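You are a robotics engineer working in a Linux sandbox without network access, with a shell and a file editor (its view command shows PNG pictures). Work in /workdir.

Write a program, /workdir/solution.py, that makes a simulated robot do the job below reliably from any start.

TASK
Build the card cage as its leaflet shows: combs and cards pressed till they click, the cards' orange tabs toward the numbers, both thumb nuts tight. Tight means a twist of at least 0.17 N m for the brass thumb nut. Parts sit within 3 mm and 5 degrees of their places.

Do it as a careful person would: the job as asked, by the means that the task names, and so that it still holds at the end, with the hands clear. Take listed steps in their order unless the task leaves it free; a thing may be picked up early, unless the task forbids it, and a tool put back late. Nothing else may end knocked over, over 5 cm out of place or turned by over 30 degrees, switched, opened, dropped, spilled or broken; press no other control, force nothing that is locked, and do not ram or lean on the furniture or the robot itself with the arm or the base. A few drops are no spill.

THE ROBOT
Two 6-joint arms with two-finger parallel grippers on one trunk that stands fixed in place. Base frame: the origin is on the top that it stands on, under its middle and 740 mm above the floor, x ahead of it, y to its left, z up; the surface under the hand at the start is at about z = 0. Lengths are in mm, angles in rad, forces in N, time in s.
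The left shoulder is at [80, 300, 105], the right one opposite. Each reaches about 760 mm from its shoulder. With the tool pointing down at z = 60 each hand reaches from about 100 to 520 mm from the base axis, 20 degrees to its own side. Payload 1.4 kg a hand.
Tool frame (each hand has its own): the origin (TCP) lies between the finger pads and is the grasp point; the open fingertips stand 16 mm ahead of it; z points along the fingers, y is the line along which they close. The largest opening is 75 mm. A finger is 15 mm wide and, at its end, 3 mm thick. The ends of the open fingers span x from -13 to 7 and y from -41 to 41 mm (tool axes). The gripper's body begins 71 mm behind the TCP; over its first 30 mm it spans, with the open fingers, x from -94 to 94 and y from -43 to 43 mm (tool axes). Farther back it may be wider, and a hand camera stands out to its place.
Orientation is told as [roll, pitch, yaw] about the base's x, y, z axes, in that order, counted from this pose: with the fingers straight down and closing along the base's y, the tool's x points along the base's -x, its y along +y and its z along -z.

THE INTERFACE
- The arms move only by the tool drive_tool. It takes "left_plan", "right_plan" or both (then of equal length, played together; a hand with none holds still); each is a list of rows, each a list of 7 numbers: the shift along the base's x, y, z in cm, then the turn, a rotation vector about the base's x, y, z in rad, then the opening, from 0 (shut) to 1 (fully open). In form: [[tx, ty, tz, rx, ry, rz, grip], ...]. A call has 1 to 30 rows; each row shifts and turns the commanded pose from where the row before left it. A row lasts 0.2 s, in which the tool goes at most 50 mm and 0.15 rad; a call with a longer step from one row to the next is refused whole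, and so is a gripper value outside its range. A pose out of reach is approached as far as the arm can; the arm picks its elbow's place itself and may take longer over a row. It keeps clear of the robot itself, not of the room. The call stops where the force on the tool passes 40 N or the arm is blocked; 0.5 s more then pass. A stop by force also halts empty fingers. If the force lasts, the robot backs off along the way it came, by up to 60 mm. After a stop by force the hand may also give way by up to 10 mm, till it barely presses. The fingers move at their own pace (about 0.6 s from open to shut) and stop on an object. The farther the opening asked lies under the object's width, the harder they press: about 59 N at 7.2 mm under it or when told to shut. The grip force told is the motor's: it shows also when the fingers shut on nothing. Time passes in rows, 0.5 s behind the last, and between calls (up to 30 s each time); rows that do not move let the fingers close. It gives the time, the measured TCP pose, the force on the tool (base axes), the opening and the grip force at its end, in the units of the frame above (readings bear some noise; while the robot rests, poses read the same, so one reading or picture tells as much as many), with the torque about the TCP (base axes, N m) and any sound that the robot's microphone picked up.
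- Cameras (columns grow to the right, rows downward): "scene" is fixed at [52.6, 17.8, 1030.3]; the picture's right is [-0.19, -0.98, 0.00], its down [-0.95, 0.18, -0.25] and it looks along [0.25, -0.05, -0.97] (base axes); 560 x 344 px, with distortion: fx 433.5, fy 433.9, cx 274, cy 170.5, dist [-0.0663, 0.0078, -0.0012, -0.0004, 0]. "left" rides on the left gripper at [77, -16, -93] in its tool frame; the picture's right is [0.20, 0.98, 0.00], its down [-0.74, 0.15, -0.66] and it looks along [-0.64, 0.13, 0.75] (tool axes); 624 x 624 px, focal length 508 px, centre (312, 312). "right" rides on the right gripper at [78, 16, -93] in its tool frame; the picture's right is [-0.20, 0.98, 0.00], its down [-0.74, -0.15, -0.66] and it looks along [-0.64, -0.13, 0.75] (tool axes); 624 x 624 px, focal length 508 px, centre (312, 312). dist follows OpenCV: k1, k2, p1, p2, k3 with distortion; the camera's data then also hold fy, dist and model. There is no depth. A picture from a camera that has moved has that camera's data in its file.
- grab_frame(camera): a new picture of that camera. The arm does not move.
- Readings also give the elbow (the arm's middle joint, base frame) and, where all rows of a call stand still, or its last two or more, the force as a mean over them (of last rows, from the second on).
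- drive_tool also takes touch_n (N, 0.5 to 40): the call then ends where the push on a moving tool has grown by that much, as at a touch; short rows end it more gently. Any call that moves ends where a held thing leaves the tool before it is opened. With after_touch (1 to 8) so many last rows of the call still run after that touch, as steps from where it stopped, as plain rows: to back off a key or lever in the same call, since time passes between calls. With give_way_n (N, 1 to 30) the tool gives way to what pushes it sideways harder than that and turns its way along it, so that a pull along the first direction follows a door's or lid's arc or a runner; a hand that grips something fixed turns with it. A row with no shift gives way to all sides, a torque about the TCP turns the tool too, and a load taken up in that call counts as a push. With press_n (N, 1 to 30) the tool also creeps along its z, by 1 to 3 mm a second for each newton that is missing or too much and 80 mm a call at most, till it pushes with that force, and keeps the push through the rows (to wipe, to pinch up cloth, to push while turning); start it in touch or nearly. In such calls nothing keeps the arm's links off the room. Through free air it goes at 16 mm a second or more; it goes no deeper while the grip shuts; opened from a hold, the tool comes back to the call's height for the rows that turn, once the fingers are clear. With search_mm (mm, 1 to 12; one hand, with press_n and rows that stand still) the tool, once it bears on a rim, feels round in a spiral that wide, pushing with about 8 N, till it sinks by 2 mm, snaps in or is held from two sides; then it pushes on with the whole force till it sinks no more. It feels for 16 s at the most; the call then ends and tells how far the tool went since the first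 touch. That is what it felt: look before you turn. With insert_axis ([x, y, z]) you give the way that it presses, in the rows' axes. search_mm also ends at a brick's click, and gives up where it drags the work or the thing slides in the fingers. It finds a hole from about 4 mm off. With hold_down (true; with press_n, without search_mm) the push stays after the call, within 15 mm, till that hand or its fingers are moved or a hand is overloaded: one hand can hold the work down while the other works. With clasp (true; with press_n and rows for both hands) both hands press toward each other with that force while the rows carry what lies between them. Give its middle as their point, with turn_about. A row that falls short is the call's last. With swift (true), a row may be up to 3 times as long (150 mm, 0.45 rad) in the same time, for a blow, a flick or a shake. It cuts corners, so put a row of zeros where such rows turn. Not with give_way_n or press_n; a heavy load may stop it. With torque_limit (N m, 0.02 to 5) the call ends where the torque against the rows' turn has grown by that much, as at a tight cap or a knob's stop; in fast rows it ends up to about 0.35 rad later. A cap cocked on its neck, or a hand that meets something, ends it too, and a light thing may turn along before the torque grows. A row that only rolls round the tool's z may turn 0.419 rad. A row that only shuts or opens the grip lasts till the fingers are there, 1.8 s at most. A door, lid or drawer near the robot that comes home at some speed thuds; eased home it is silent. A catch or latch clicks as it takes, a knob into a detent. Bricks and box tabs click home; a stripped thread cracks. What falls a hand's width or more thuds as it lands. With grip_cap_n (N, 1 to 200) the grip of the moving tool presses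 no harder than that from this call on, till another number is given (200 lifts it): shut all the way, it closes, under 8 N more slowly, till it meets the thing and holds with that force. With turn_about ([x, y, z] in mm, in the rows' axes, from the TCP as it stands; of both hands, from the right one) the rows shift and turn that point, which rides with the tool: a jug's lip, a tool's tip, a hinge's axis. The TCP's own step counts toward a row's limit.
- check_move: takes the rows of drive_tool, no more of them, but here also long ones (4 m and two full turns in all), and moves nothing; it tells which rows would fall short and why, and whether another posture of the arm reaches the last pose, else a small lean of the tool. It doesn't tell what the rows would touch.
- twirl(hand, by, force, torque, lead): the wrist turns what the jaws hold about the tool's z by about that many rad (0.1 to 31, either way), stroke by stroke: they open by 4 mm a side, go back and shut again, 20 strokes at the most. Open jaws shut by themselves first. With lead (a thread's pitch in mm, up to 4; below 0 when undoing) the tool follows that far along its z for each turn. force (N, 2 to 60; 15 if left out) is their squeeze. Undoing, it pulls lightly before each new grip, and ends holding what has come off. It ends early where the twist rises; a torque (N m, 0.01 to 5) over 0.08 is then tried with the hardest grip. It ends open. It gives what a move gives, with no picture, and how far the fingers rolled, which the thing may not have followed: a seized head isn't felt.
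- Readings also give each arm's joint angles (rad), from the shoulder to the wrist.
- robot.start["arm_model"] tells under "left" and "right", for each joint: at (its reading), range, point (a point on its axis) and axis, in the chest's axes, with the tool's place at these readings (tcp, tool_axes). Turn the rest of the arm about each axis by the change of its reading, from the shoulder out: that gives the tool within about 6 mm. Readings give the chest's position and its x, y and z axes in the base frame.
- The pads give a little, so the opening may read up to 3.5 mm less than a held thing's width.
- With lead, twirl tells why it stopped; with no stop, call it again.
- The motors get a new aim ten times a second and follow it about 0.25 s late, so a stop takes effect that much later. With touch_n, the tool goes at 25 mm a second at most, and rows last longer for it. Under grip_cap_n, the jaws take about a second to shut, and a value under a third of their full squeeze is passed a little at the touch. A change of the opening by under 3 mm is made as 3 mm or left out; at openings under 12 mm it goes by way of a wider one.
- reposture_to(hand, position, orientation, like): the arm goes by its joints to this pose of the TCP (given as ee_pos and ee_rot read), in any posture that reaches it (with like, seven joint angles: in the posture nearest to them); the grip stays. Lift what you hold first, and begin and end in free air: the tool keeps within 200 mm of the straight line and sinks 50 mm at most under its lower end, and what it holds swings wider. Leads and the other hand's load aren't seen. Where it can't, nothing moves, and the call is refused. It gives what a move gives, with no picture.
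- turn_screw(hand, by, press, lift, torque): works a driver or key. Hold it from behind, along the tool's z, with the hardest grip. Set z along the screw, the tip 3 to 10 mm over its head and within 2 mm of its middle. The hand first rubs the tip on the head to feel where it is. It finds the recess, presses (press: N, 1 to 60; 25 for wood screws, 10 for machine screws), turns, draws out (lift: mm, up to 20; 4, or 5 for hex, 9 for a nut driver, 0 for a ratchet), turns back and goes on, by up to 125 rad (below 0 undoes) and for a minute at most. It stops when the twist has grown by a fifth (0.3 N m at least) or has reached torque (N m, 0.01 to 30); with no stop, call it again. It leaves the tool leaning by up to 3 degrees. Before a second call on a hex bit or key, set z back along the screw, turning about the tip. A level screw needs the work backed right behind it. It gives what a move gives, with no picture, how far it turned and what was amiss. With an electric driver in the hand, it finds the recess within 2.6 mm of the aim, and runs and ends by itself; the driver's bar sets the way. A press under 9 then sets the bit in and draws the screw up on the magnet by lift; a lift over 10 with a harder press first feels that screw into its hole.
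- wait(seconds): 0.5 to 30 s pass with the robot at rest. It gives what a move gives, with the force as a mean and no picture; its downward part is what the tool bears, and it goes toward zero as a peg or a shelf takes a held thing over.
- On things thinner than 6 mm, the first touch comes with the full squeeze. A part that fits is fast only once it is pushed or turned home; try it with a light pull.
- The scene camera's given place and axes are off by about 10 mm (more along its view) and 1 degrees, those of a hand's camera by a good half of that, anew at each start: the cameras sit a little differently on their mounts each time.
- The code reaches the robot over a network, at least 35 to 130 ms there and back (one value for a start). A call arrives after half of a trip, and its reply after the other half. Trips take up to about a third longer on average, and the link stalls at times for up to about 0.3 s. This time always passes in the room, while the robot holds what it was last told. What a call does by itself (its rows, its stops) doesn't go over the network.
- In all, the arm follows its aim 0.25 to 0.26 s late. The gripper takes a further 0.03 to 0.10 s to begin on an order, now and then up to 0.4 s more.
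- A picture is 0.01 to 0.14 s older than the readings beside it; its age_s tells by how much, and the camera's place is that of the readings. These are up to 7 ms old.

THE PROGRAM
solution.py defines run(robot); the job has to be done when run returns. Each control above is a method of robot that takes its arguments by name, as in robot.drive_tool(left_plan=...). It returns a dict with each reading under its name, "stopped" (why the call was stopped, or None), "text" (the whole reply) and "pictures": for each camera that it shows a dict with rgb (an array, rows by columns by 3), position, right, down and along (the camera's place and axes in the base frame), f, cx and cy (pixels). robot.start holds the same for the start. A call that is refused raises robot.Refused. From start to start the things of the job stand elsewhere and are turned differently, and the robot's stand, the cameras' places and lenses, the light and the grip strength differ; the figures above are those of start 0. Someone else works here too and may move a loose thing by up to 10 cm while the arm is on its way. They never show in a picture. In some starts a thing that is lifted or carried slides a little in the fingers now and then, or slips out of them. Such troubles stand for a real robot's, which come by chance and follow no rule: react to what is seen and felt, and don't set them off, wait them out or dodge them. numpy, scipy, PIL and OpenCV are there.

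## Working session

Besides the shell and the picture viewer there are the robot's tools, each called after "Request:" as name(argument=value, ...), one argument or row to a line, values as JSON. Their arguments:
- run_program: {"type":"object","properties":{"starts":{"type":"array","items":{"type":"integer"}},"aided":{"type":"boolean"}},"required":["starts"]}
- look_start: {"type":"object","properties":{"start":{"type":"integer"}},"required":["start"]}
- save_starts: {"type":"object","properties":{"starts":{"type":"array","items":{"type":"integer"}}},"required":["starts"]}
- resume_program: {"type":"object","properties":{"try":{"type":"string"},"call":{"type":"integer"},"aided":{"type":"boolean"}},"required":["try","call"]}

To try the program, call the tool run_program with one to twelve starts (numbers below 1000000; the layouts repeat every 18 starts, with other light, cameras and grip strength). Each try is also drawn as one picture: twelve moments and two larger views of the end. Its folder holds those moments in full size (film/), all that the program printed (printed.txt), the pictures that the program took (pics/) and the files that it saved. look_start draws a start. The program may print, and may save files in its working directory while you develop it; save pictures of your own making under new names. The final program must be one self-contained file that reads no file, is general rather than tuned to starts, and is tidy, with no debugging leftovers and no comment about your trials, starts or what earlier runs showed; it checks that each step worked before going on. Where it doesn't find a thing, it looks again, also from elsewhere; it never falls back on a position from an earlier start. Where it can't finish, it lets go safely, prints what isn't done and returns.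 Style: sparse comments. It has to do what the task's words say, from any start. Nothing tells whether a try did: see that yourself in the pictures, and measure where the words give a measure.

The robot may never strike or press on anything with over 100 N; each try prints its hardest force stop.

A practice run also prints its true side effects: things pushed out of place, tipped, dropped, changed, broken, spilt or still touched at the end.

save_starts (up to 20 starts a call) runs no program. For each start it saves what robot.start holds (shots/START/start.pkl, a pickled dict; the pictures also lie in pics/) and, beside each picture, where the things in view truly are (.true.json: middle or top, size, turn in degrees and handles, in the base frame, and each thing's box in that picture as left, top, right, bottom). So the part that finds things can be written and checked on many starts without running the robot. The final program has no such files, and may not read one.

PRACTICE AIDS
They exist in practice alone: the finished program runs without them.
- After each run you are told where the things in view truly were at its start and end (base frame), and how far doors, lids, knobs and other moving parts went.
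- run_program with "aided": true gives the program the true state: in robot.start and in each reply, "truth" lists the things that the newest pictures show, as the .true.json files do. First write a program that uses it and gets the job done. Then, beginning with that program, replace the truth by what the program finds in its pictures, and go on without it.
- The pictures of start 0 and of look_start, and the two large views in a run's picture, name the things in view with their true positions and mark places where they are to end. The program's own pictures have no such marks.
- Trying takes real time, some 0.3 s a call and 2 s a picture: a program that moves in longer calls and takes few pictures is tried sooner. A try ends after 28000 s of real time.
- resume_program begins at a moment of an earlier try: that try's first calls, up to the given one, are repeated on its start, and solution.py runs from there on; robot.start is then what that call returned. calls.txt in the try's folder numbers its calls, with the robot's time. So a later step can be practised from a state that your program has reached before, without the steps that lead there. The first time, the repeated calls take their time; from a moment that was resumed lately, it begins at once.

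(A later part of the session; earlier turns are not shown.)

View /workdir/tmp/a.png

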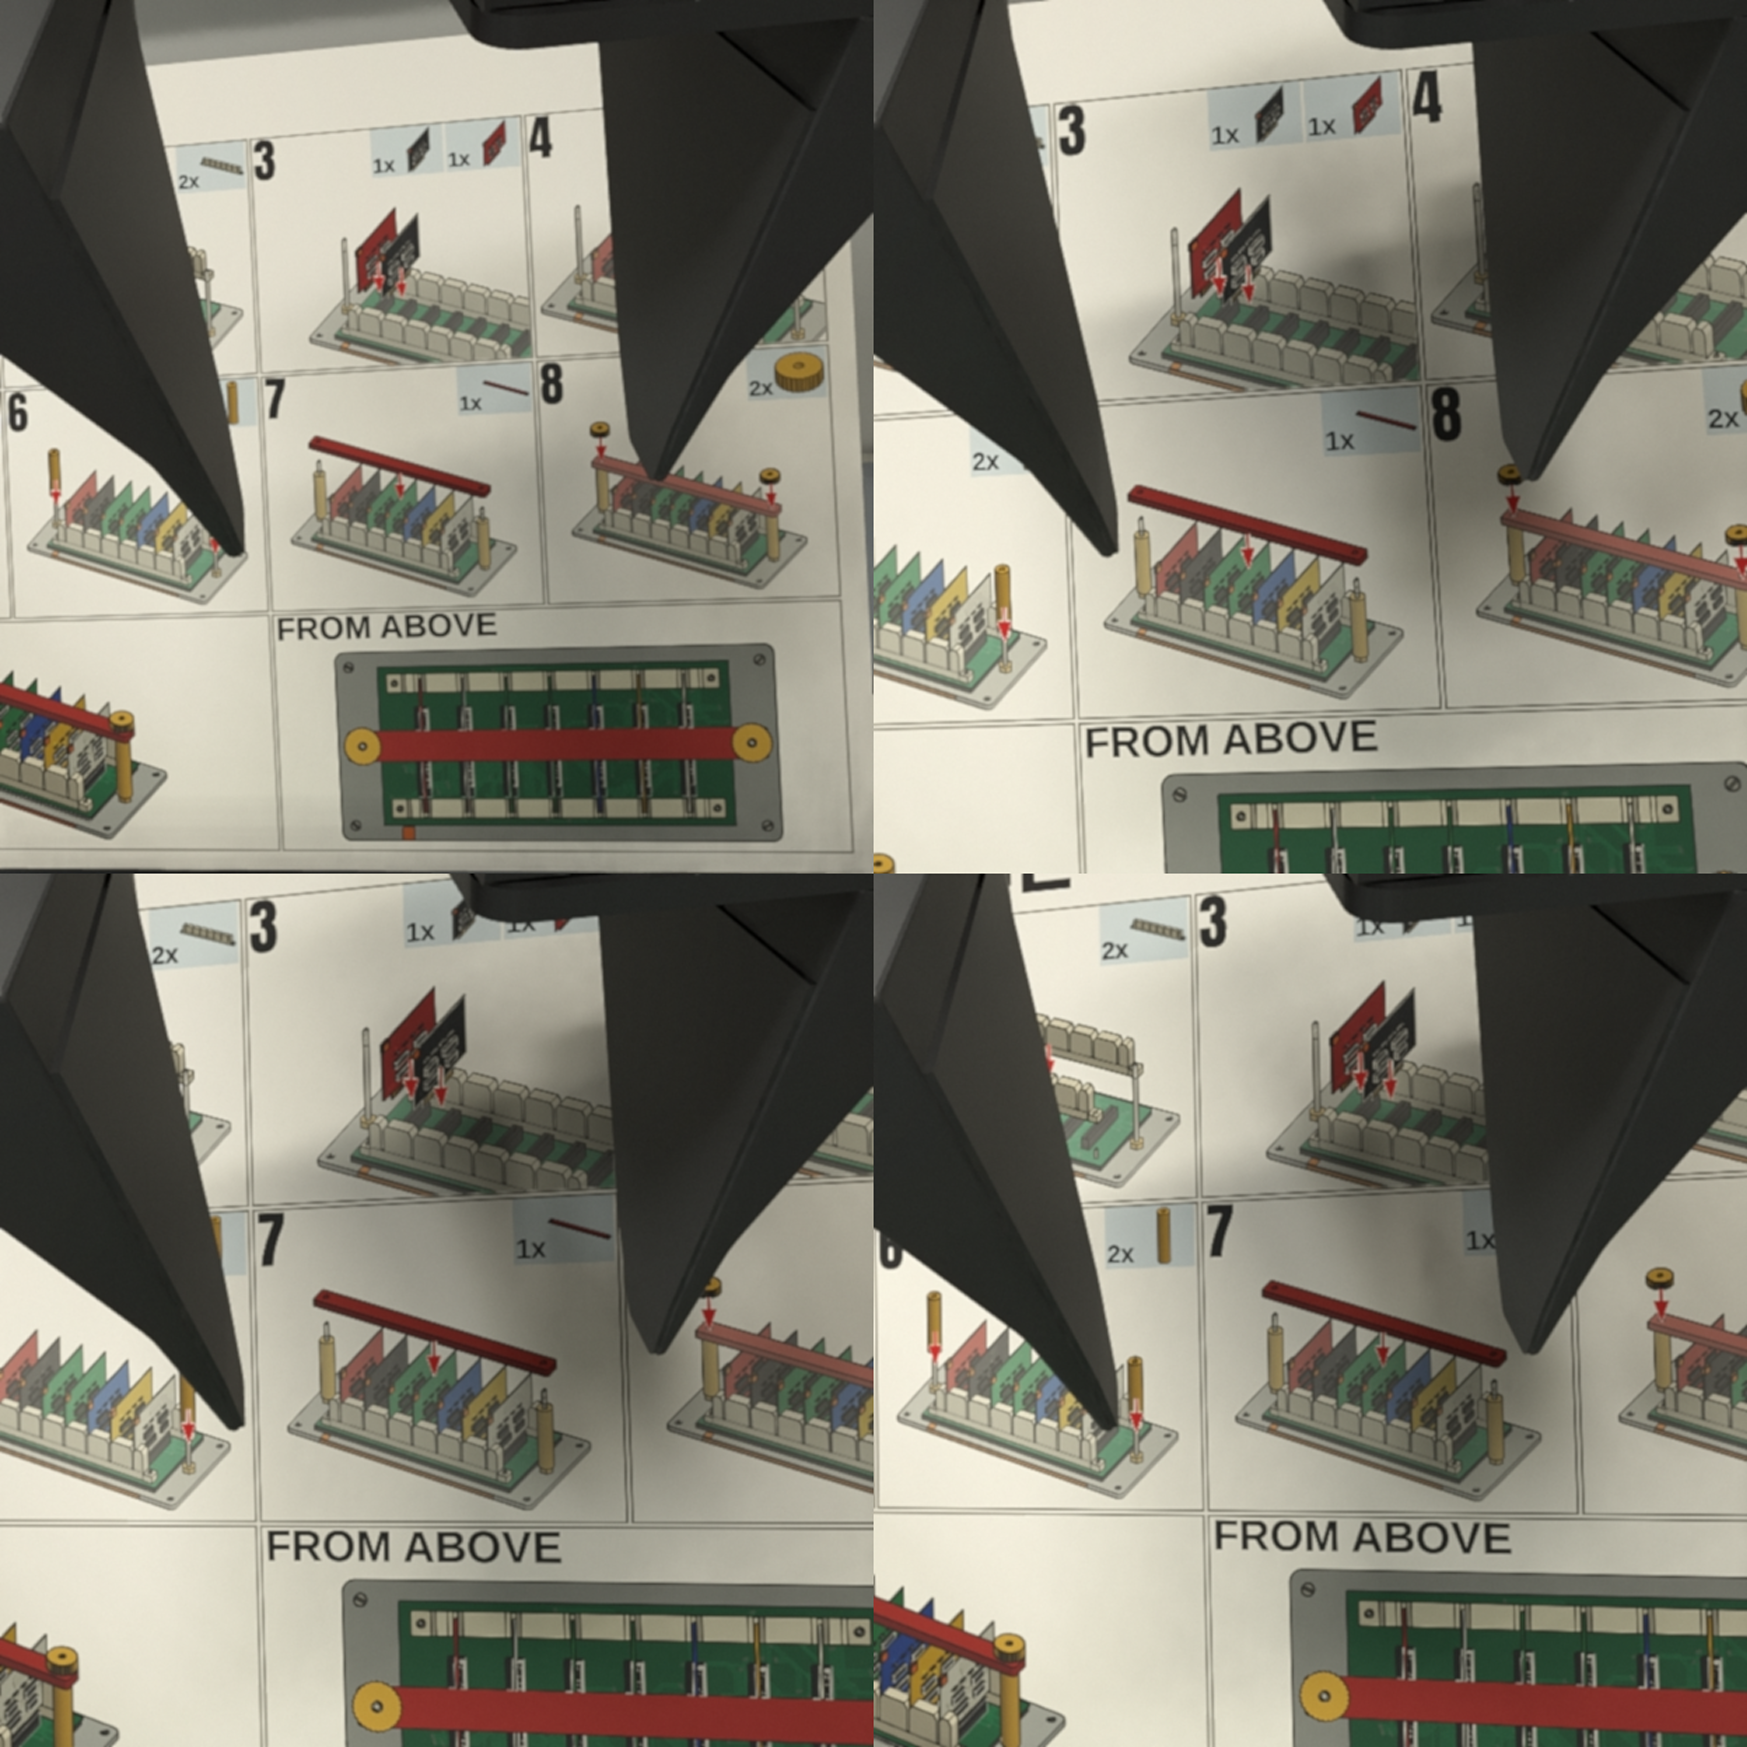

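```bash
cd /workdir; mkdir -p dev
python3 -c "
import pickle, numpy as np
np.set_printoptions(precision=2,suppress=True,linewidth=200)
for i in range(18):
    s=pickle.load(open(f'shots/{i}/start.pkl','rb'))
    print(i,s['left_ee_pos'],s['left_ee_rot'],s['right_ee_pos'],s['right_ee_rot'],s['chest position'],s['right_joint angles'], s['pictures']['right']['f'], s['pictures']['left']['f'], 'dist' in s['pictures']['left'], s['pictures']['scene']['rgb'].shape, s['pictures']['scene'].get('model'), s['pictures']['scene']['f'])
from scipy.spatial.transform import Rotation as Rot
R0=np.diag([-1.,1,-1])
for side in ('left','right'):
  for i in (0,1,2,8,9,14):
    s=pickle.load(open(f'shots/{i}/start.pkl','rb'))
    R=Rot.from_euler('xyz',s[side+'_ee_rot']).as_matrix()@R0
    p=s['pictures'][side]
    print(side,i,R.T@(p['position']-s[side+'_ee_pos']),R.T@p['right']*100,R.T@p['down']*100,R.T@p['along']*100)
"

```

```text
0 [398.6, 296.9, 133.3] [-0.005, -0.002, 0.002] [397.0, -297.7, 131.9] [0.005, 0.003, -0.006] [-0.2, -0.0, 105.1] [0.003, 0.433, 0.0, 1.269, 1.442, 1.566, 0.01] 507.8 507.8 False (344, 560, 3) radial 433.5
1 [398.7, 297.4, 132.1] [-0.004, -0.005, 0.003] [398.4, -297.3, 130.9] [0.005, -0.003, -0.004] [-0.1, 0.1, 105.2] [0.005, 0.435, 0.0, 1.271, 1.435, 1.566, 0.009] 507.8 507.8 False (344, 560, 3) radial 440.7
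2 [396.5, 297.5, 132.0] [-0.005, 0.005, 0.005] [399.1, -297.6, 131.0] [0.005, -0.007, -0.002] [-0.0, 0.1, 104.9] [0.003, 0.435, 0.0, 1.271, 1.431, 1.566, 0.007] 507.8 507.8 False (344, 560, 3) radial 440.7
3 [398.8, 297.7, 125.3] [-0.005, -0.007, 0.003] [399.4, -297.4, 130.6] [0.005, -0.007, -0.005] [-0.1, 0.2, 105.0] [0.005, 0.433, 0.0, 1.271, 1.429, 1.566, 0.009] 507.8 507.8 False (344, 560, 3) radial 440.7
4 [399.5, 296.8, 114.7] [-0.007, -0.007, 0.004] [399.0, -297.2, 131.2] [0.005, -0.005, -0.005] [-0.1, 0.1, 105.0] [0.005, 0.433, 0.0, 1.269, 1.433, 1.566, 0.009] 507.8 507.8 False (344, 560, 3) radial 414.9
5 [399.2, 297.4, 131.6] [-0.005, -0.005, 0.004] [398.1, -297.3, 131.0] [0.003, -0.002, -0.003] [0.0, 0.1, 105.2] [0.005, 0.433, 0.0, 1.271, 1.435, 1.567, 0.009] 507.8 507.8 False (344, 560, 3) radial 364.8
6 [399.6, 297.1, 111.3] [-0.005, -0.009, 0.005] [398.0, -297.5, 130.8] [0.003, 0.0, -0.003] [-0.0, 0.1, 104.9] [0.005, 0.433, 0.0, 1.271, 1.436, 1.567, 0.009] 507.8 507.8 False (344, 560, 3) radial 393.7
7 [399.2, 297.2, 125.0] [-0.005, -0.007, 0.004] [398.8, -296.9, 131.0] [0.005, -0.004, -0.004] [0.2, 0.0, 104.9] [0.005, 0.435, 0.0, 1.271, 1.433, 1.566, 0.009] 507.8 507.8 False (344, 560, 3) radial 407.7
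8 [398.8, 297.5, 131.8] [-0.005, -0.005, 0.004] [157.9, -539.2, 131.3] [-0.007, 0.009, -0.003] [-0.1, -0.1, 104.9] [-1.03, 0.021, 0.0, 1.78, 1.339, 1.581, -1.026] 507.8 507.8 False (344, 560, 3) radial 440.7
9 [398.8, 297.2, 131.6] [-0.005, -0.005, 0.005] [157.4, -538.3, 131.1] [-0.004, 0.011, -0.003] [0.1, 0.0, 105.1] [-1.03, 0.021, 0.0, 1.782, 1.34, 1.581, -1.028] 507.8 507.8 False (344, 560, 3) radial 440.7
10 [396.5, 297.5, 132.9] [-0.005, 0.004, 0.005] [398.5, -298.1, 131.3] [0.003, -0.003, -0.007] [0.1, -0.1, 104.9] [0.003, 0.435, 0.0, 1.271, 1.435, 1.567, 0.01] 507.8 507.8 False (344, 560, 3) radial 440.7
11 [399.2, 297.8, 116.5] [-0.005, -0.005, 0.003] [158.9, -540.1, 131.3] [-0.009, 0.003, -0.005] [0.0, -0.1, 105.0] [-1.03, 0.023, 0.0, 1.78, 1.333, 1.58, -1.025] 507.8 507.8 False (344, 560, 3) radial 440.7
12 [396.8, 297.1, 129.8] [-0.005, 0.005, 0.004] [400.1, -297.1, 130.7] [0.007, -0.009, -0.004] [-0.2, -0.1, 105.1] [0.003, 0.433, 0.0, 1.271, 1.428, 1.564, 0.007] 507.8 507.8 False (344, 560, 3) radial 426.4
13 [399.6, 297.4, 120.9] [-0.004, -0.007, 0.005] [398.4, -297.3, 130.9] [0.003, -0.006, -0.003] [-0.1, -0.1, 104.9] [0.005, 0.433, 0.0, 1.272, 1.433, 1.567, 0.007] 507.8 507.8 False (344, 560, 3) radial 430.7
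14 [398.8, 297.6, 134.6] [-0.004, -0.004, 0.005] [158.2, -539.6, 131.0] [-0.009, 0.005, -0.005] [-0.0, 0.1, 105.1] [-1.03, 0.021, 0.0, 1.782, 1.333, 1.58, -1.025] 507.8 507.8 False (344, 560, 3) radial 370.4
15 [397.8, 297.5, 131.9] [-0.004, 0.0, 0.004] [398.5, -297.5, 131.1] [0.005, -0.005, -0.005] [0.2, 0.1, 105.1] [0.003, 0.433, 0.0, 1.271, 1.433, 1.566, 0.009] 507.8 507.8 False (344, 560, 3) radial 258.0
16 [399.4, 297.8, 114.5] [-0.003, -0.009, 0.007] [399.1, -297.0, 130.9] [0.005, -0.007, -0.004] [0.0, -0.1, 105.0] [0.005, 0.433, 0.0, 1.271, 1.431, 1.566, 0.007] 507.8 507.8 False (344, 560, 3) radial 418.9
17 [397.5, 297.1, 132.0] [-0.003, 0.004, 0.004] [397.7, -297.1, 131.0] [0.005, 0.0, -0.003] [0.2, -0.1, 105.0] [0.005, 0.433, 0.0, 1.271, 1.436, 1.566, 0.009] 507.8 507.8 False (344, 560, 3) radial 407.4
left 0 [ 78.54 -15.11 -93.98] [20.28 97.93  0.17] [-73.8   15.39 -65.7 ] [-64.37  13.2   75.38]
left 1 [ 77.88 -17.64 -94.32] [20.29 97.92  0.03] [-73.76  15.31 -65.77] [-64.4   13.34  75.33]
left 2 [ 78.36 -17.08 -94.23] [20.1  97.95 -0.06] [-74.    15.14 -65.54] [-64.19  13.22  75.52]
left 8 [ 78.19 -15.56 -94.22] [20.06 97.97 -0.15] [-74.    15.05 -65.56] [-64.2   13.26  75.52]
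left 9 [ 76.21 -16.69 -94.2 ] [20.29 97.92  0.1 ] [-73.86  15.37 -65.64] [-64.29  13.24  75.45]
left 14 [ 76.21 -16.79 -94.14] [20.24 97.93  0.05] [-73.86  15.29 -65.65] [-64.29  13.25  75.45]
right 0 [ 77.28  16.9  -92.29] [-20.37  97.9    0.09] [-73.82 -15.3  -65.71] [-64.32 -13.45  75.38]
right 1 [ 78.09  16.15 -92.46] [-20.34  97.9   -0.03] [-73.77 -15.35 -65.75] [-64.38 -13.35  75.35]
right 2 [ 77.69  16.4  -92.27] [-20.46  97.88   0.  ] [-73.96 -15.46 -65.49] [-64.12 -13.41  75.56]
right 8 [ 77.39  16.72 -92.43] [-20.49  97.88  -0.12] [-73.85 -15.54 -65.61] [-64.23 -13.36  75.46]
right 9 [ 77.87  15.3  -92.31] [-20.24  97.93  -0.1 ] [-73.74 -15.32 -65.78] [-64.43 -13.24  75.31]
right 14 [ 77.54  15.39 -92.26] [-20.52  97.88  -0.05] [-73.78 -15.49 -65.69] [-64.31 -13.43  75.38]
```

```bash
cd /workdir; python3 -c "
import pickle, numpy as np, cv2
for side in ('left','right'):
    ims=[]
    for i in (0,1,2,3,4,5,8,9,11,14):
        s=pickle.load(open(f'shots/{i}/start.pkl','rb'))
        im=s['pictures'][side]['rgb'][:,:,::-1].copy()
        for (x,y) in ((188,216),(466,264),(158,278),(457,228)): cv2.circle(im,(x,y),3,(0,255,255),-1)
        ims.append(cv2.resize(im,(360,360),interpolation=cv2.INTER_AREA))
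    a=np.vstack([np.hstack(ims[:5]),np.hstack(ims[5:])])
    if side=='left': b=a
cv2.imwrite('tmp/a.png',np.vstack([b,a]))
"

```

```text
(no output)
```

View /workdir/tmp/a.png

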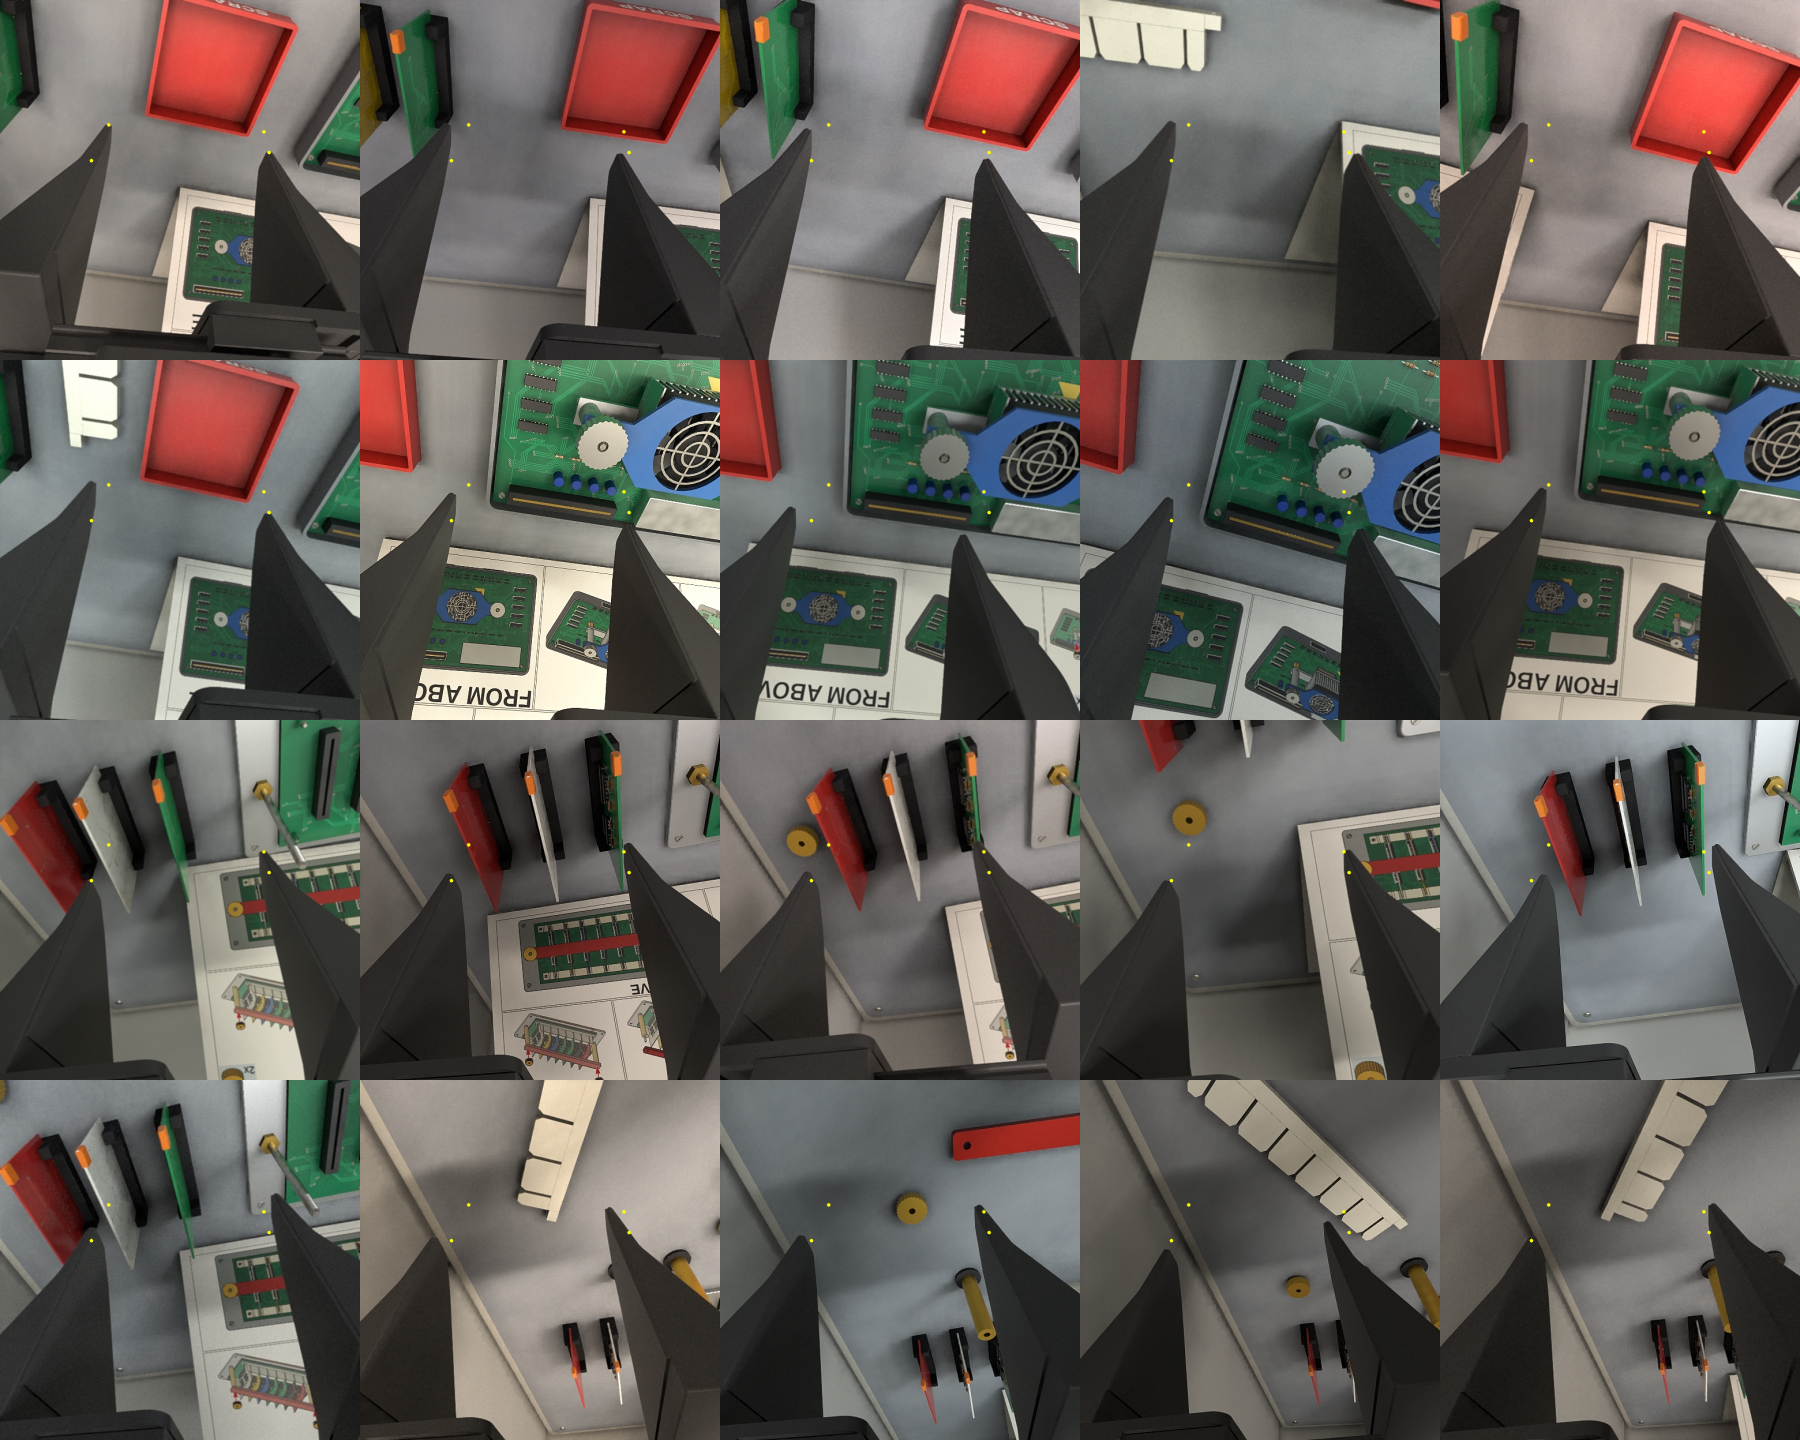

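```bash
cd /workdir; cat > dev/kin0.py <<'EOF'
import pickle, numpy as np
from scipy.spatial.transform import Rotation as Rot
np.set_printoptions(precision=3,suppress=True,linewidth=200)
def zero(m):
    # chain at zero joint readings
    P=np.array(m['point']);A=np.array(m['axis']);tcp=np.array(m['tcp']);X=np.array(m['tool_axes']).T
    q=np.array(m['at']).copy(); q0=np.array([0,0,0,np.pi/2,0,np.pi/2,0])
    for j in range(6,-1,-1):
        if j==2: continue
        R=Rot.from_rotvec(A[j]/np.linalg.norm(A[j])*(q0[j]-q[j])).as_matrix()
        tcp=R@(tcp-P[j])+P[j]; X=R@X
        for k in range(j+1,7): P[k]=R@(P[k]-P[j])+P[j]; A[k]=R@A[k]
    return P,A,tcp,X
for i in (0,8,3):
  s=pickle.load(open(f'shots/{i}/start.pkl','rb'))
  for side in ('left','right'):
    P,A,t,X=zero(s['arm_model'][side]); print(i,side); print(np.hstack([P,A])); print(t,X.T.ravel())
EOF
python3 dev/kin0.py
```

```text
0 left
[[ 60.    300.    -40.9     0.      0.     -1.   ]
 [ 80.    300.001   0.     -0.      1.      0.   ]
 [ 80.    300.001   0.      0.      0.      0.   ]
 [ 79.974 299.958 264.008  -0.      1.     -0.   ]
 [325.015 300.025 324.088  -0.      1.     -0.   ]
 [399.004 300.028 363.521  -0.     -0.      1.   ]
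 [434.315 300.036 324.042  -1.     -0.     -0.   ]]
[565.32  300.01  280.049] [ 0. -0. -1. -0.  1. -0.  1.  0.  0.]
0 right
[[  60.    -300.     -40.9      0.       0.       1.   ]
 [  80.    -299.98    -0.       0.       1.       0.   ]
 [  80.    -299.98    -0.       0.       0.       0.   ]
 [  79.944 -299.924  264.021    0.       1.      -0.   ]
 [ 324.995 -299.929  323.994    0.       1.      -0.   ]
 [ 398.978 -299.987  363.514    0.      -0.      -1.   ]
 [ 434.296 -299.996  324.019    1.      -0.       0.   ]]
[ 565.231 -299.967  280.009] [ 0.  0. -1. -0.  1.  0.  1. -0.  0.]
8 left
[[ 60.    300.    -40.9     0.      0.     -1.   ]
 [ 80.    299.994   0.     -0.      1.      0.   ]
 [ 80.    299.994   0.      0.      0.      0.   ]
 [ 80.034 300.015 264.021  -0.      1.      0.   ]
 [325.036 299.996 324.009  -0.      1.      0.   ]
 [399.036 299.984 363.436   0.      0.      1.   ]
 [434.338 299.96  323.957  -1.     -0.      0.   ]]
[565.32  299.982 279.898] [-0. -0. -1. -0.  1. -0.  1.  0. -0.]
8 right
[[  60.    -300.     -40.9      0.       0.       1.   ]
 [  79.962 -299.982    0.      -0.       1.       0.   ]
 [  79.962 -299.982    0.       0.       0.       0.   ]
 [  80.032 -299.987  264.064   -0.       1.       0.   ]
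 [ 324.992 -299.899  324.051   -0.       1.       0.   ]
 [ 399.041 -300.015  363.56    -0.      -0.      -1.   ]
 [ 434.294 -299.948  324.02     1.       0.      -0.   ]]
[ 565.353 -300.007  279.969] [-0.  0. -1. -0.  1.  0.  1.  0. -0.]
3 left
[[ 60.    300.    -40.9     0.      0.     -1.   ]
 [ 80.    299.977   0.      0.      1.      0.   ]
 [ 80.    299.977   0.      0.      0.      0.   ]
 [ 79.94  300.004 264.023   0.      1.      0.   ]
 [324.941 299.97  324.039   0.      1.      0.   ]
 [398.933 300.022 363.598  -0.      0.      1.   ]
 [434.245 299.952 324.139  -1.      0.     -0.   ]]
[565.229 299.992 280.08 ] [ 0.  0. -1.  0.  1.  0.  1. -0.  0.]
3 right
[[  60.    -300.     -40.9      0.       0.       1.   ]
 [  80.    -299.991    0.      -0.       1.       0.   ]
 [  80.    -299.991    0.       0.       0.       0.   ]
 [  79.943 -300.     263.979   -0.       1.      -0.   ]
 [ 325.013 -299.94   324.07    -0.       1.       0.   ]
 [ 398.998 -300.019  363.542    0.       0.      -1.   ]
 [ 434.316 -300.003  323.989    1.       0.      -0.   ]]
[ 565.308 -300.022  280.053] [-0. -0. -1. -0.  1. -0.  1.  0. -0.]
```

```bash
cd /workdir; cat > dev/kin.py <<'EOF'
import numpy as np
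from scipy.spatial.transform import Rotation as Rot

def Rx(a):
    c, s = np.cos(a), np.sin(a)
    return np.array([[1, 0, 0], [0, c, -s], [0, s, c]])
def Ry(a):
    c, s = np.cos(a), np.sin(a)
    return np.array([[c, 0, s], [0, 1, 0], [-s, 0, c]])
def Rz(a):
    c, s = np.cos(a), np.sin(a)
    return np.array([[c, -s, 0], [s, c, 0], [0, 0, 1]])
DOWN = np.diag([-1., 1, -1])
X0 = np.array([[0, 0, 1.], [0, 1, 0], [-1, 0, 0]])
def rpy(r): return Rz(r[2]) @ Ry(r[1]) @ Rx(r[0]) @ DOWN
def T(R=np.eye(3), p=(0, 0, 0)):
    M = np.eye(4); M[:3, :3] = R; M[:3, 3] = p
    return M
def inv(M): return T(M[:3, :3].T, -M[:3, :3].T @ M[:3, 3])
SG = {'left': 1, 'right': -1}
def canon(side, q):
    s = SG[side]
    return np.array([-s * q[0], q[1], q[3] - np.pi / 2, q[4], s * (q[5] - np.pi / 2), -s * q[6]])
def fk(side, a):
    R = Rz(a[0]); p = np.array([60, 300 * SG[side], 105.]) + R @ [20, 0, 0]
    R = R @ Ry(a[1]); p = p + R @ [0, 0, 264.]
    R = R @ Ry(a[2]); p = p + R @ [245., 0, 60]
    R = R @ Ry(a[3]); p = p + R @ [74., 0, 0]
    R = R @ Rz(a[4]) @ Rx(a[5]); p = p + R @ [166.3, 0, -44]
    return T(R @ X0, p)
LO = np.array([-2.5, -1.535, -1.535, -1.535, -1.535, -2.059]); HI = np.array([2.5, 2.059, 1.483, 1.535, 1.535, 2.059])
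def ik(side, M):
    R = M[:3, :3] @ X0.T
    w = M[:3, 3] - R @ [166.3, 0, -44] - [60, 300 * SG[side], 105.]
    a1 = np.arctan2(w[1], w[0])
    Q = Rz(-a1) @ R
    a5 = np.arcsin(np.clip(Q[1, 0], -1, 1)); ph = np.arctan2(-Q[2, 0], Q[0, 0]); a6 = np.arctan2(-Q[1, 2], Q[1, 1])
    r = np.hypot(w[0], w[1]) - 20 - 74 * np.cos(ph); z = w[2] + 74 * np.sin(ph)
    L1, L2 = 264., np.hypot(245, 60); d = np.hypot(r, z)
    c = (L1**2 + d**2 - L2**2) / (2 * L1 * d); e = (L1**2 + L2**2 - d**2) / (2 * L1 * L2)
    a2 = np.arctan2(r, z) - np.arccos(np.clip(c, -1, 1))
    a3 = np.pi / 2 - np.arccos(np.clip(e, -1, 1)) + np.arctan2(60, 245)
    a = np.array([a1, a2, a3, ph - a2 - a3, a5, a6])
    return a, min((a - LO).min(), (HI - a).min(), (L1 + L2 - d) / 100)
EOF
cat > dev/t1.py <<'EOF'
from kin import *
import pickle
np.set_printoptions(precision=3,suppress=True,linewidth=200)
for i in (0,8):
  s=pickle.load(open(f'../shots/{i}/start.pkl','rb'))
  for side in SG:
    a=canon(side,s[side+'_joint angles']); M=fk(side,a)
    print(a,M[:3,3],s[side+'_ee_pos'],ik(side,T(rpy(s[side+'_ee_rot']),s[side+'_ee_pos'])))
# reach in dy for x=418
print('max |dy| from own base with margin .05, x=418')
for z in (20,60,90,110,130,160):
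    out=[]
    for pit in (0.3,0.15,0,-0.15,-0.3,-0.5,-0.7,-0.9,-1.2):
        ok=[dy for dy in range(0,700,5) if ik('right',T(rpy([0,pit,0]),[418,-300+dy,z]))[1]>0.05]
        out.append(f'{pit}:{min(ok)}-{max(ok)}' if ok else f'{pit}:none')
    print(z,' '.join(out))
print('radial reach, tool down, by relative yaw')
for z in (10,60,90,110,130,160):
    out=[]
    for yaw in (0,0.5,1,1.57,2):
        ok=[r for r in range(0,700,5) if ik('right',T(rpy([0,0,yaw]),[60+r,-300,z]))[1]>0.04]
        out.append(f'{yaw}:{min(ok)}-{max(ok)}' if ok else f'{yaw}:none')
    print(z,' '.join(out))
EOF
cd dev; python3 t1.py
```

```text
[-0.005  0.435 -0.311  1.443 -0.005 -0.007] [398.653 297.201 133.147] [398.6, 296.9, 133.3] (array([-0.006,  0.436, -0.313,  1.446, -0.005, -0.008]), np.float64(0.08944963983418774))
[ 0.003  0.433 -0.302  1.442  0.005  0.01 ] [ 396.936 -297.752  131.878] [397.0, -297.7, 131.9] (array([ 0.003,  0.434, -0.303,  1.443,  0.005,  0.009]), np.float64(0.09208194048559082))
[-0.005  0.433 -0.304  1.436 -0.005 -0.007] [398.798 297.2   132.03 ] [398.8, 297.5, 131.8] (array([-0.004,  0.433, -0.303,  1.436, -0.005, -0.008]), np.float64(0.09925632749922486))
[-1.03   0.021  0.209  1.339 -0.01  -1.026] [ 157.746 -539.157  131.513] [157.9, -539.2, 131.3] (array([-1.029,  0.022,  0.21 ,  1.338, -0.011, -1.026]), np.float64(0.19675849546615232))
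max |dy| from own base with margin .05, x=418
20 0.3:0-45 0.15:0-230 0:0-305 -0.15:0-345 -0.3:0-380 -0.5:0-425 -0.7:0-460 -0.9:0-490 -1.2:0-535
60 0.3:none 0.15:0-150 0:0-265 -0.15:0-325 -0.3:0-365 -0.5:0-405 -0.7:0-445 -0.9:0-480 -1.2:0-525
90 0.3:none 0.15:none 0:0-215 -0.15:0-295 -0.3:0-345 -0.5:0-390 -0.7:0-430 -0.9:0-465 -1.2:0-520
110 0.3:none 0.15:none 0:0-160 -0.15:0-270 -0.3:0-330 -0.5:0-380 -0.7:0-420 -0.9:0-460 -1.2:0-510
130 0.3:none 0.15:none 0:0-45 -0.15:0-235 -0.3:0-310 -0.5:0-365 -0.7:0-410 -0.9:0-450 -1.2:0-505
160 0.3:none 0.15:none 0:none -0.15:0-155 -0.3:0-265 -0.5:0-340 -0.7:0-385 -0.9:0-430 -1.2:0-490
radial reach, tool down, by relative yaw
10 0:0-465 0.5:0-470 1:0-485 1.57:0-505 2:0-525
60 0:15-435 0.5:15-440 1:20-455 1.57:35-480 2:60-495
90 0:40-410 0.5:40-415 1:50-430 1.57:70-455 2:90-470
110 0:60-390 0.5:65-395 1:75-410 1.57:95-430 2:115-450
130 0:90-360 0.5:90-365 1:100-380 1.57:125-405 2:145-420
160 0:155-295 0.5:160-300 1:170-310 1.57:195-335 2:215-355
```

```bash
cd /workdir; cat > dev/arm0.py <<'EOF'
import pickle
LOG=[]
class Arm:
    def __init__(s, robot, side):
        s.r=robot; s.side=side; s.take(robot.start); s.cmd=s.M.copy(); s.g=1.
    def take(s,o):
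        s.o=o; s.M=T(rpy(o[s.side+'_ee_rot']),o[s.side+'_ee_pos']); s.a=canon(s.side,o[s.side+'_joint angles'])
    def play(s,poses,tail=1,**kw):
        rows=[]; c=s.cmd
        for M in poses:
            rows.append([*((M[:3,3]-c[:3,3])/10),*Rot.from_matrix(M[:3,:3]@c[:3,:3].T).as_rotvec(),s.g]); c=M
        rows+=[[0]*6+[s.g]]*tail
        for k in range(0,len(rows),30):
            o=s.r.drive_tool(**{s.side+'_plan':[[float(v) for v in r] for r in rows[k:k+30]]},**kw); s.take(o)
            if o['stopped'] or 'out of reach' in o['text']:
                print('STOP',o['stopped'],[l for l in o['text'].split('\n') if 'reach' in l]); s.cmd=s.M.copy(); return o
        s.cmd=c
        return o
    def go(s,M,g=None,**kw):
        if g is not None: s.g=g
        a0,_=ik(s.side,s.cmd); a1,m=ik(s.side,M)
        if m<0.01: print('unreachable',M[:3,3],m); return None
        n=1
        while True:
            P=[fk(s.side,a0+(a1-a0)*k/n) for k in range(n+1)]
            if all(np.linalg.norm(A[:3,3]-B[:3,3])<35 and Rot.from_matrix(A[:3,:3]@B[:3,:3].T).magnitude()<0.12 for A,B in zip(P,P[1:])): break
            n+=1
        return s.play(P[1:],**kw)
    def line(s,M,step=10,g=None,**kw):
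        if g is not None: s.g=g
        d=M[:3,3]-s.cmd[:3,3]; w=Rot.from_matrix(M[:3,:3]@s.cmd[:3,:3].T).as_rotvec()
        n=int(max(1,np.ceil(np.linalg.norm(d)/step),np.ceil(np.linalg.norm(w)/0.1)))
        return s.play([T(Rot.from_rotvec(w*k/n).as_matrix()@s.cmd[:3,:3],s.cmd[:3,3]+d*k/n) for k in range(1,n+1)],**kw)
    def snap(s,cam=None,tag=''):
        o=s.r.grab_frame(camera=cam or s.side)
        LOG.append(dict(side=s.side,cam=cam or s.side,cmd=s.cmd.copy(),M=s.M.copy(),a=s.a.copy(),o={k:v for k,v in s.o.items() if k not in('pictures','arm_model')},pic=o['pictures'][cam or s.side],truth=o.get('truth'),tag=tag))
        return o
def P(p,r): return T(rpy(r),p)
EOF
cat > dev/e1.py <<'EOF'
def run(robot):
    a=Arm(robot,'right'); b=Arm(robot,'left')
    for arm,L in ((a,[([340,-300,140],[0,0,0.5]),([330,-200,135],[0,0,0.6]),([360,-170,125],[0,-0.03,0.3]),([330,-110,130],[0,-0.05,0.2]),([380,-110,130],[0,-0.15,0.2]),([350,-60,130],[0,-0.15,0.2]),
        ([400,-60,130],[0,-0.28,0.2]),([330,-20,130],[0,-0.2,-0.3]),([300,-110,200],[0,-0.25,0.2]),([380,-160,130],[0,-0.15,0.9]),([400,-220,130],[0,-0.05,1.4]),([420,-160,135],[0,-0.1,1.6]),([360,-260,130],[0,0,1.2]),([340,-180,90],[0,0,0.2]),([340,-110,90],[0,0,0.2]),([340,-50,90],[0,-0.05,0.2]),
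        ([260,-110,140],[0,0,0.2]),([230,-160,70],[0,0.2,0.2]),([240,-40,70],[0,0.1,0.2]),([200,-180,110],[0,0.1,0.6]),([250,-290,130],[0,0,0.2]),([220,-330,90],[0,0.1,0.2]),([190,-340,60],[0,0.1,0.2]),([300,-300,140],[0,0,0.]),]),
        (b,[([350,250,130],[0,0,-0.6]),([360,140,130],[0,-0.05,-0.2]),([400,190,125],[0,-0.05,-1.2]),([400,80,130],[0,-0.1,-1.4]),([350,40,130],[0,-0.15,-0.7]),([350,-30,130],[0,-0.3,-0.5]),([300,10,130],[0,-0.1,-0.8]),([380,-60,130],[0,-0.5,-0.2]),([280,60,170],[0,-0.1,-0.9]),([290,170,110],[0,0,-1.2]),([280,130,90],[0,0,-1.5]),([250,90,100],[0,0,-0.2]),([290,250,150],[0,0,0])])):
        for p,r in L:
            if arm.go(P(p,r)) is not None:
                arm.snap(); print(len(LOG)-1,arm.side,p,r,np.round(arm.M[:3,3]-p,1),np.round(arm.a-ik(arm.side,arm.cmd)[0],3),arm.o[arm.side+'_contact_force'])
    pickle.dump(LOG,open('log.pkl','wb'))
EOF
cat dev/kin.py dev/arm0.py dev/e1.py > solution.py
```

```text
(no output)
```

Request:
run_program(
  starts=[0],
)

```text
start 0: the program ran to its end; ended at 63 s after 74 calls; force stops 0; side effects: none; picture: runs/003_start0/film.png
truly, at the start (base frame, mm): spacer pillar middle [303.0, -270.0, 38.0], turned -90.0 degrees; spacer pillar middle [303.0, -325.0, 38.0], turned -90.0 degrees; locking bar middle [217.0, -104.0, 13.0], turned -90.0 degrees; guide comb middle [302.0, -95.0, 18.0], turned -85.0 degrees; guide comb middle [262.0, -112.0, 18.0], turned -90.0 degrees; power card middle [418.0, -391.0, 37.0], turned -90.0 degrees; processor card middle [418.0, 79.0, 37.0], turned -90.0 degrees; memory card middle [418.0, 169.0, 37.0], turned -90.0 degrees; memory card middle [418.0, -301.0, 37.0], turned -90.0 degrees; video card middle [288.0, 89.0, 37.0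], turned -90.0 degrees; sound card middle [418.0, 124.0, 37.0], turned -90.0 degrees; port card middle [418.0, -346.0, 37.0], turned -90.0 degrees; brass thumb nut middle [240.0, -363.0, 7.0], turned 34.0 degrees; brass thumb nut middle [137.0, -63.0, 7.0], turned 86.0 degrees; scrap tray middle [398.0, 315.0, 11.0], turned -90.0 degrees; cooling fan middle [374.0, 530.0, 62.0], turned -90.0 degrees
truly, at the end (base frame, mm): spacer pillar middle [303.0, -270.0, 38.0], turned -90.0 degrees; spacer pillar middle [303.0, -325.0, 38.0], turned -90.0 degrees; locking bar middle [217.0, -104.0, 13.0], turned -90.0 degrees; guide comb middle [302.0, -95.0, 18.0], turned -85.0 degrees; guide comb middle [262.0, -112.0, 18.0], turned -90.0 degrees; power card middle [418.0, -391.0, 37.0], turned -90.0 degrees; processor card middle [418.0, 79.0, 37.0], turned -90.0 degrees; memory card middle [418.0, 169.0, 37.0], turned -90.0 degrees; memory card middle [418.0, -301.0, 37.0], turned -90.0 degrees; video card middle [288.0, 89.0, 37.0], turned -90.0 degrees; sound card middle [418.0, 124.0, 37.0], turned -90.0 degrees; port card middle [418.0, -346.0, 37.0], turned -90.0 degrees; brass thumb nut middle [240.0, -363.0, 7.0], turned 34.0 degrees; brass thumb nut middle [137.0, -63.0, 7.0], turned 86.0 degrees; scrap tray middle [398.0, 315.0, 11.0], turned -90.0 degrees; steel thumb nut middle [374.0, 474.0, 76.0], turned -90.0 degrees
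.007  0.     0.007 -0.008] [-1.9, -2.2, -1.7]
16 right [260, -110, 140] [0, 0, 0.2] [ 2.4  2.7 -1.5] [ 0.004  0.01  -0.007 -0.007 -0.005  0.002] [-0.1, 0.3, 0.6]
17 right [230, -160, 70] [0, 0.2, 0.2] [-0.8  0.5  1.1] [ 0.006 -0.003 -0.     0.003 -0.006  0.016] [0.5, 0.0, -0.2]
18 right [240, -40, 70] [0, 0.1, 0.2] [-1.3  1.  -0.1] [ 0.002 -0.001  0.001 -0.001  0.006 -0.001] [-0.4, -1.3, -0.6]
19 right [200, -180, 110] [0, 0.1, 0.6] [-0.5  2.4 -0.7] [ 0.007  0.     0.001 -0.007  0.003  0.013] [0.8, 1.7, 1.1]
20 right [250, -290, 130] [0, 0, 0.2] [ 2.2 -0.7 -0.4] [-0.005  0.01  -0.006 -0.003 -0.     0.003] [-0.1, 0.3, 0.1]
21 right [220, -330, 90] [0, 0.1, 0.2] [ 0.8  0.9 -1.4] [-0.     0.005  0.002 -0.006  0.006  0.007] [0.5, 0.0, -0.3]
22 right [190, -340, 60] [0, 0.1, 0.2] [-0.4  1.8 -0.3] [-0.    -0.005  0.002 -0.001  0.006  0.006] [10.1, 0.3, 8.3]
23 right [300, -300, 140] [0, 0, 0.0] [ 0.8  0.2 -0.2] [ 0.003 -0.002  0.002 -0.007 -0.003  0.002] [-0.4, 0.3, -0.9]
24 left [350, 250, 130] [0, 0, -0.6] [-1.2  0.5 -0.6] [ 0.003  0.001  0.002  0.002 -0.004 -0.003] [1.6, -0.5, 0.5]
25 left [360, 140, 130] [0, -0.05, -0.2] [-1.8  0.7 -0.1] [ 0.002 -0.007  0.011 -0.004 -0.004  0.004] [-1.3, 1.1, -0.3]
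26 left [400, 190, 125] [0, -0.05, -1.2] [ 0.8 -0.6  0.3] [-0.002  0.002 -0.004 -0.002  0.007 -0.009] [-1.8, 0.5, -0.2]
27 left [400, 80, 130] [0, -0.1, -1.4] [1.2 0.4 0.2] [ 0.    -0.002  0.004 -0.006  0.002  0.006] [-1.6, 0.8, -0.3]
28 left [350, 40, 130] [0, -0.15, -0.7] [-1.2  0.1 -1.1] [ 0.001 -0.001  0.005 -0.    -0.009  0.006] [1.7, -1.7, 0.2]
29 left [350, -30, 130] [0, -0.3, -0.5] [-2.1 -0.2  2.2] [-0.002 -0.002 -0.005  0.008 -0.007  0.002] [-1.7, 2.7, -0.9]
30 left [300, 10, 130] [0, -0.1, -0.8] [ 2.1 -1.1 -1.5] [ 0.     0.011 -0.01   0.002  0.005 -0.003] [1.7, -1.5, 1.2]
31 left [380, -60, 130] [0, -0.5, -0.2] [-1.2  1.5 -0.8] [ 0.    -0.006  0.011 -0.002 -0.003  0.006] [-2.1, 1.0, -0.8]
32 left [280, 60, 170] [0, -0.1, -0.9] [ 1.3 -1.1 -1. ] [-0.002  0.003  0.001 -0.008  0.007 -0.004] [1.0, -2.1, 0.3]
33 left [290, 170, 110] [0, 0, -1.2] [-1.2 -0.1 -1.4] [-0.001  0.     0.007 -0.002 -0.002 -0.006] [1.1, -0.5, 0.5]
34 left [280, 130, 90] [0, 0, -1.5] [-0.2  0.2  0.5] [ 0.001 -0.002 -0.     0.002 -0.002 -0.005] [0.9, -0.9, -0.2]
35 left [250, 90, 100] [0, 0, -0.2] [ 1.  -0.1  0.3] [ 0.002 -0.002  0.001 -0.005 -0.002  0.009] [-0.9, -0.4, -1.1]
36 left [290, 250, 150] [0, 0, 0] [ 2.8  0.3 -0.3] [ 0.002  0.01  -0.01  -0.002  0.    -0.002] [1.5, -0.4, -0.2]
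```

```bash
cd /workdir; cat > dev/show.py <<'EOF'
import sys, pickle, numpy as np, cv2
def tile(ims,cols,size,out='/workdir/tmp/a.png',labels=None):
    R=[]
    for k,im in enumerate(ims):
        h,w=im.shape[:2]; f=size/max(h,w)
        im=cv2.resize(im,(round(w*f),round(h*f)),interpolation=cv2.INTER_AREA if f<1 else cv2.INTER_CUBIC)
        im=cv2.copyMakeBorder(im,0,size-im.shape[0],0,size-im.shape[1],0)
        if labels: cv2.putText(im,str(labels[k]),(4,20),0,0.6,(0,255,255),2)
        R.append(im)
    while len(R)%cols: R.append(np.zeros_like(R[0]))
    cv2.imwrite(out,np.vstack([np.hstack(R[k:k+cols]) for k in range(0,len(R),cols)]))
if __name__=='__main__':
    L=pickle.load(open(f'/workdir/runs/{sys.argv[1]}/log.pkl','rb'))
    idx=[int(x) for x in sys.argv[4:]] or range(len(L))
    tile([np.ascontiguousarray(L[i]['pic']['rgb'][::-1,::-1,::-1] if L[i]['cam']!='scene' else L[i]['pic']['rgb'][:,:,::-1]) for i in idx],int(sys.argv[2]),int(sys.argv[3]),labels=[f"{i} {L[i].get('tag','')}" for i in idx])
EOF
python3 dev/show.py 003_start0 3 600 3 4 10 13 17 18 21 26 34
```

```text
(no output)
```

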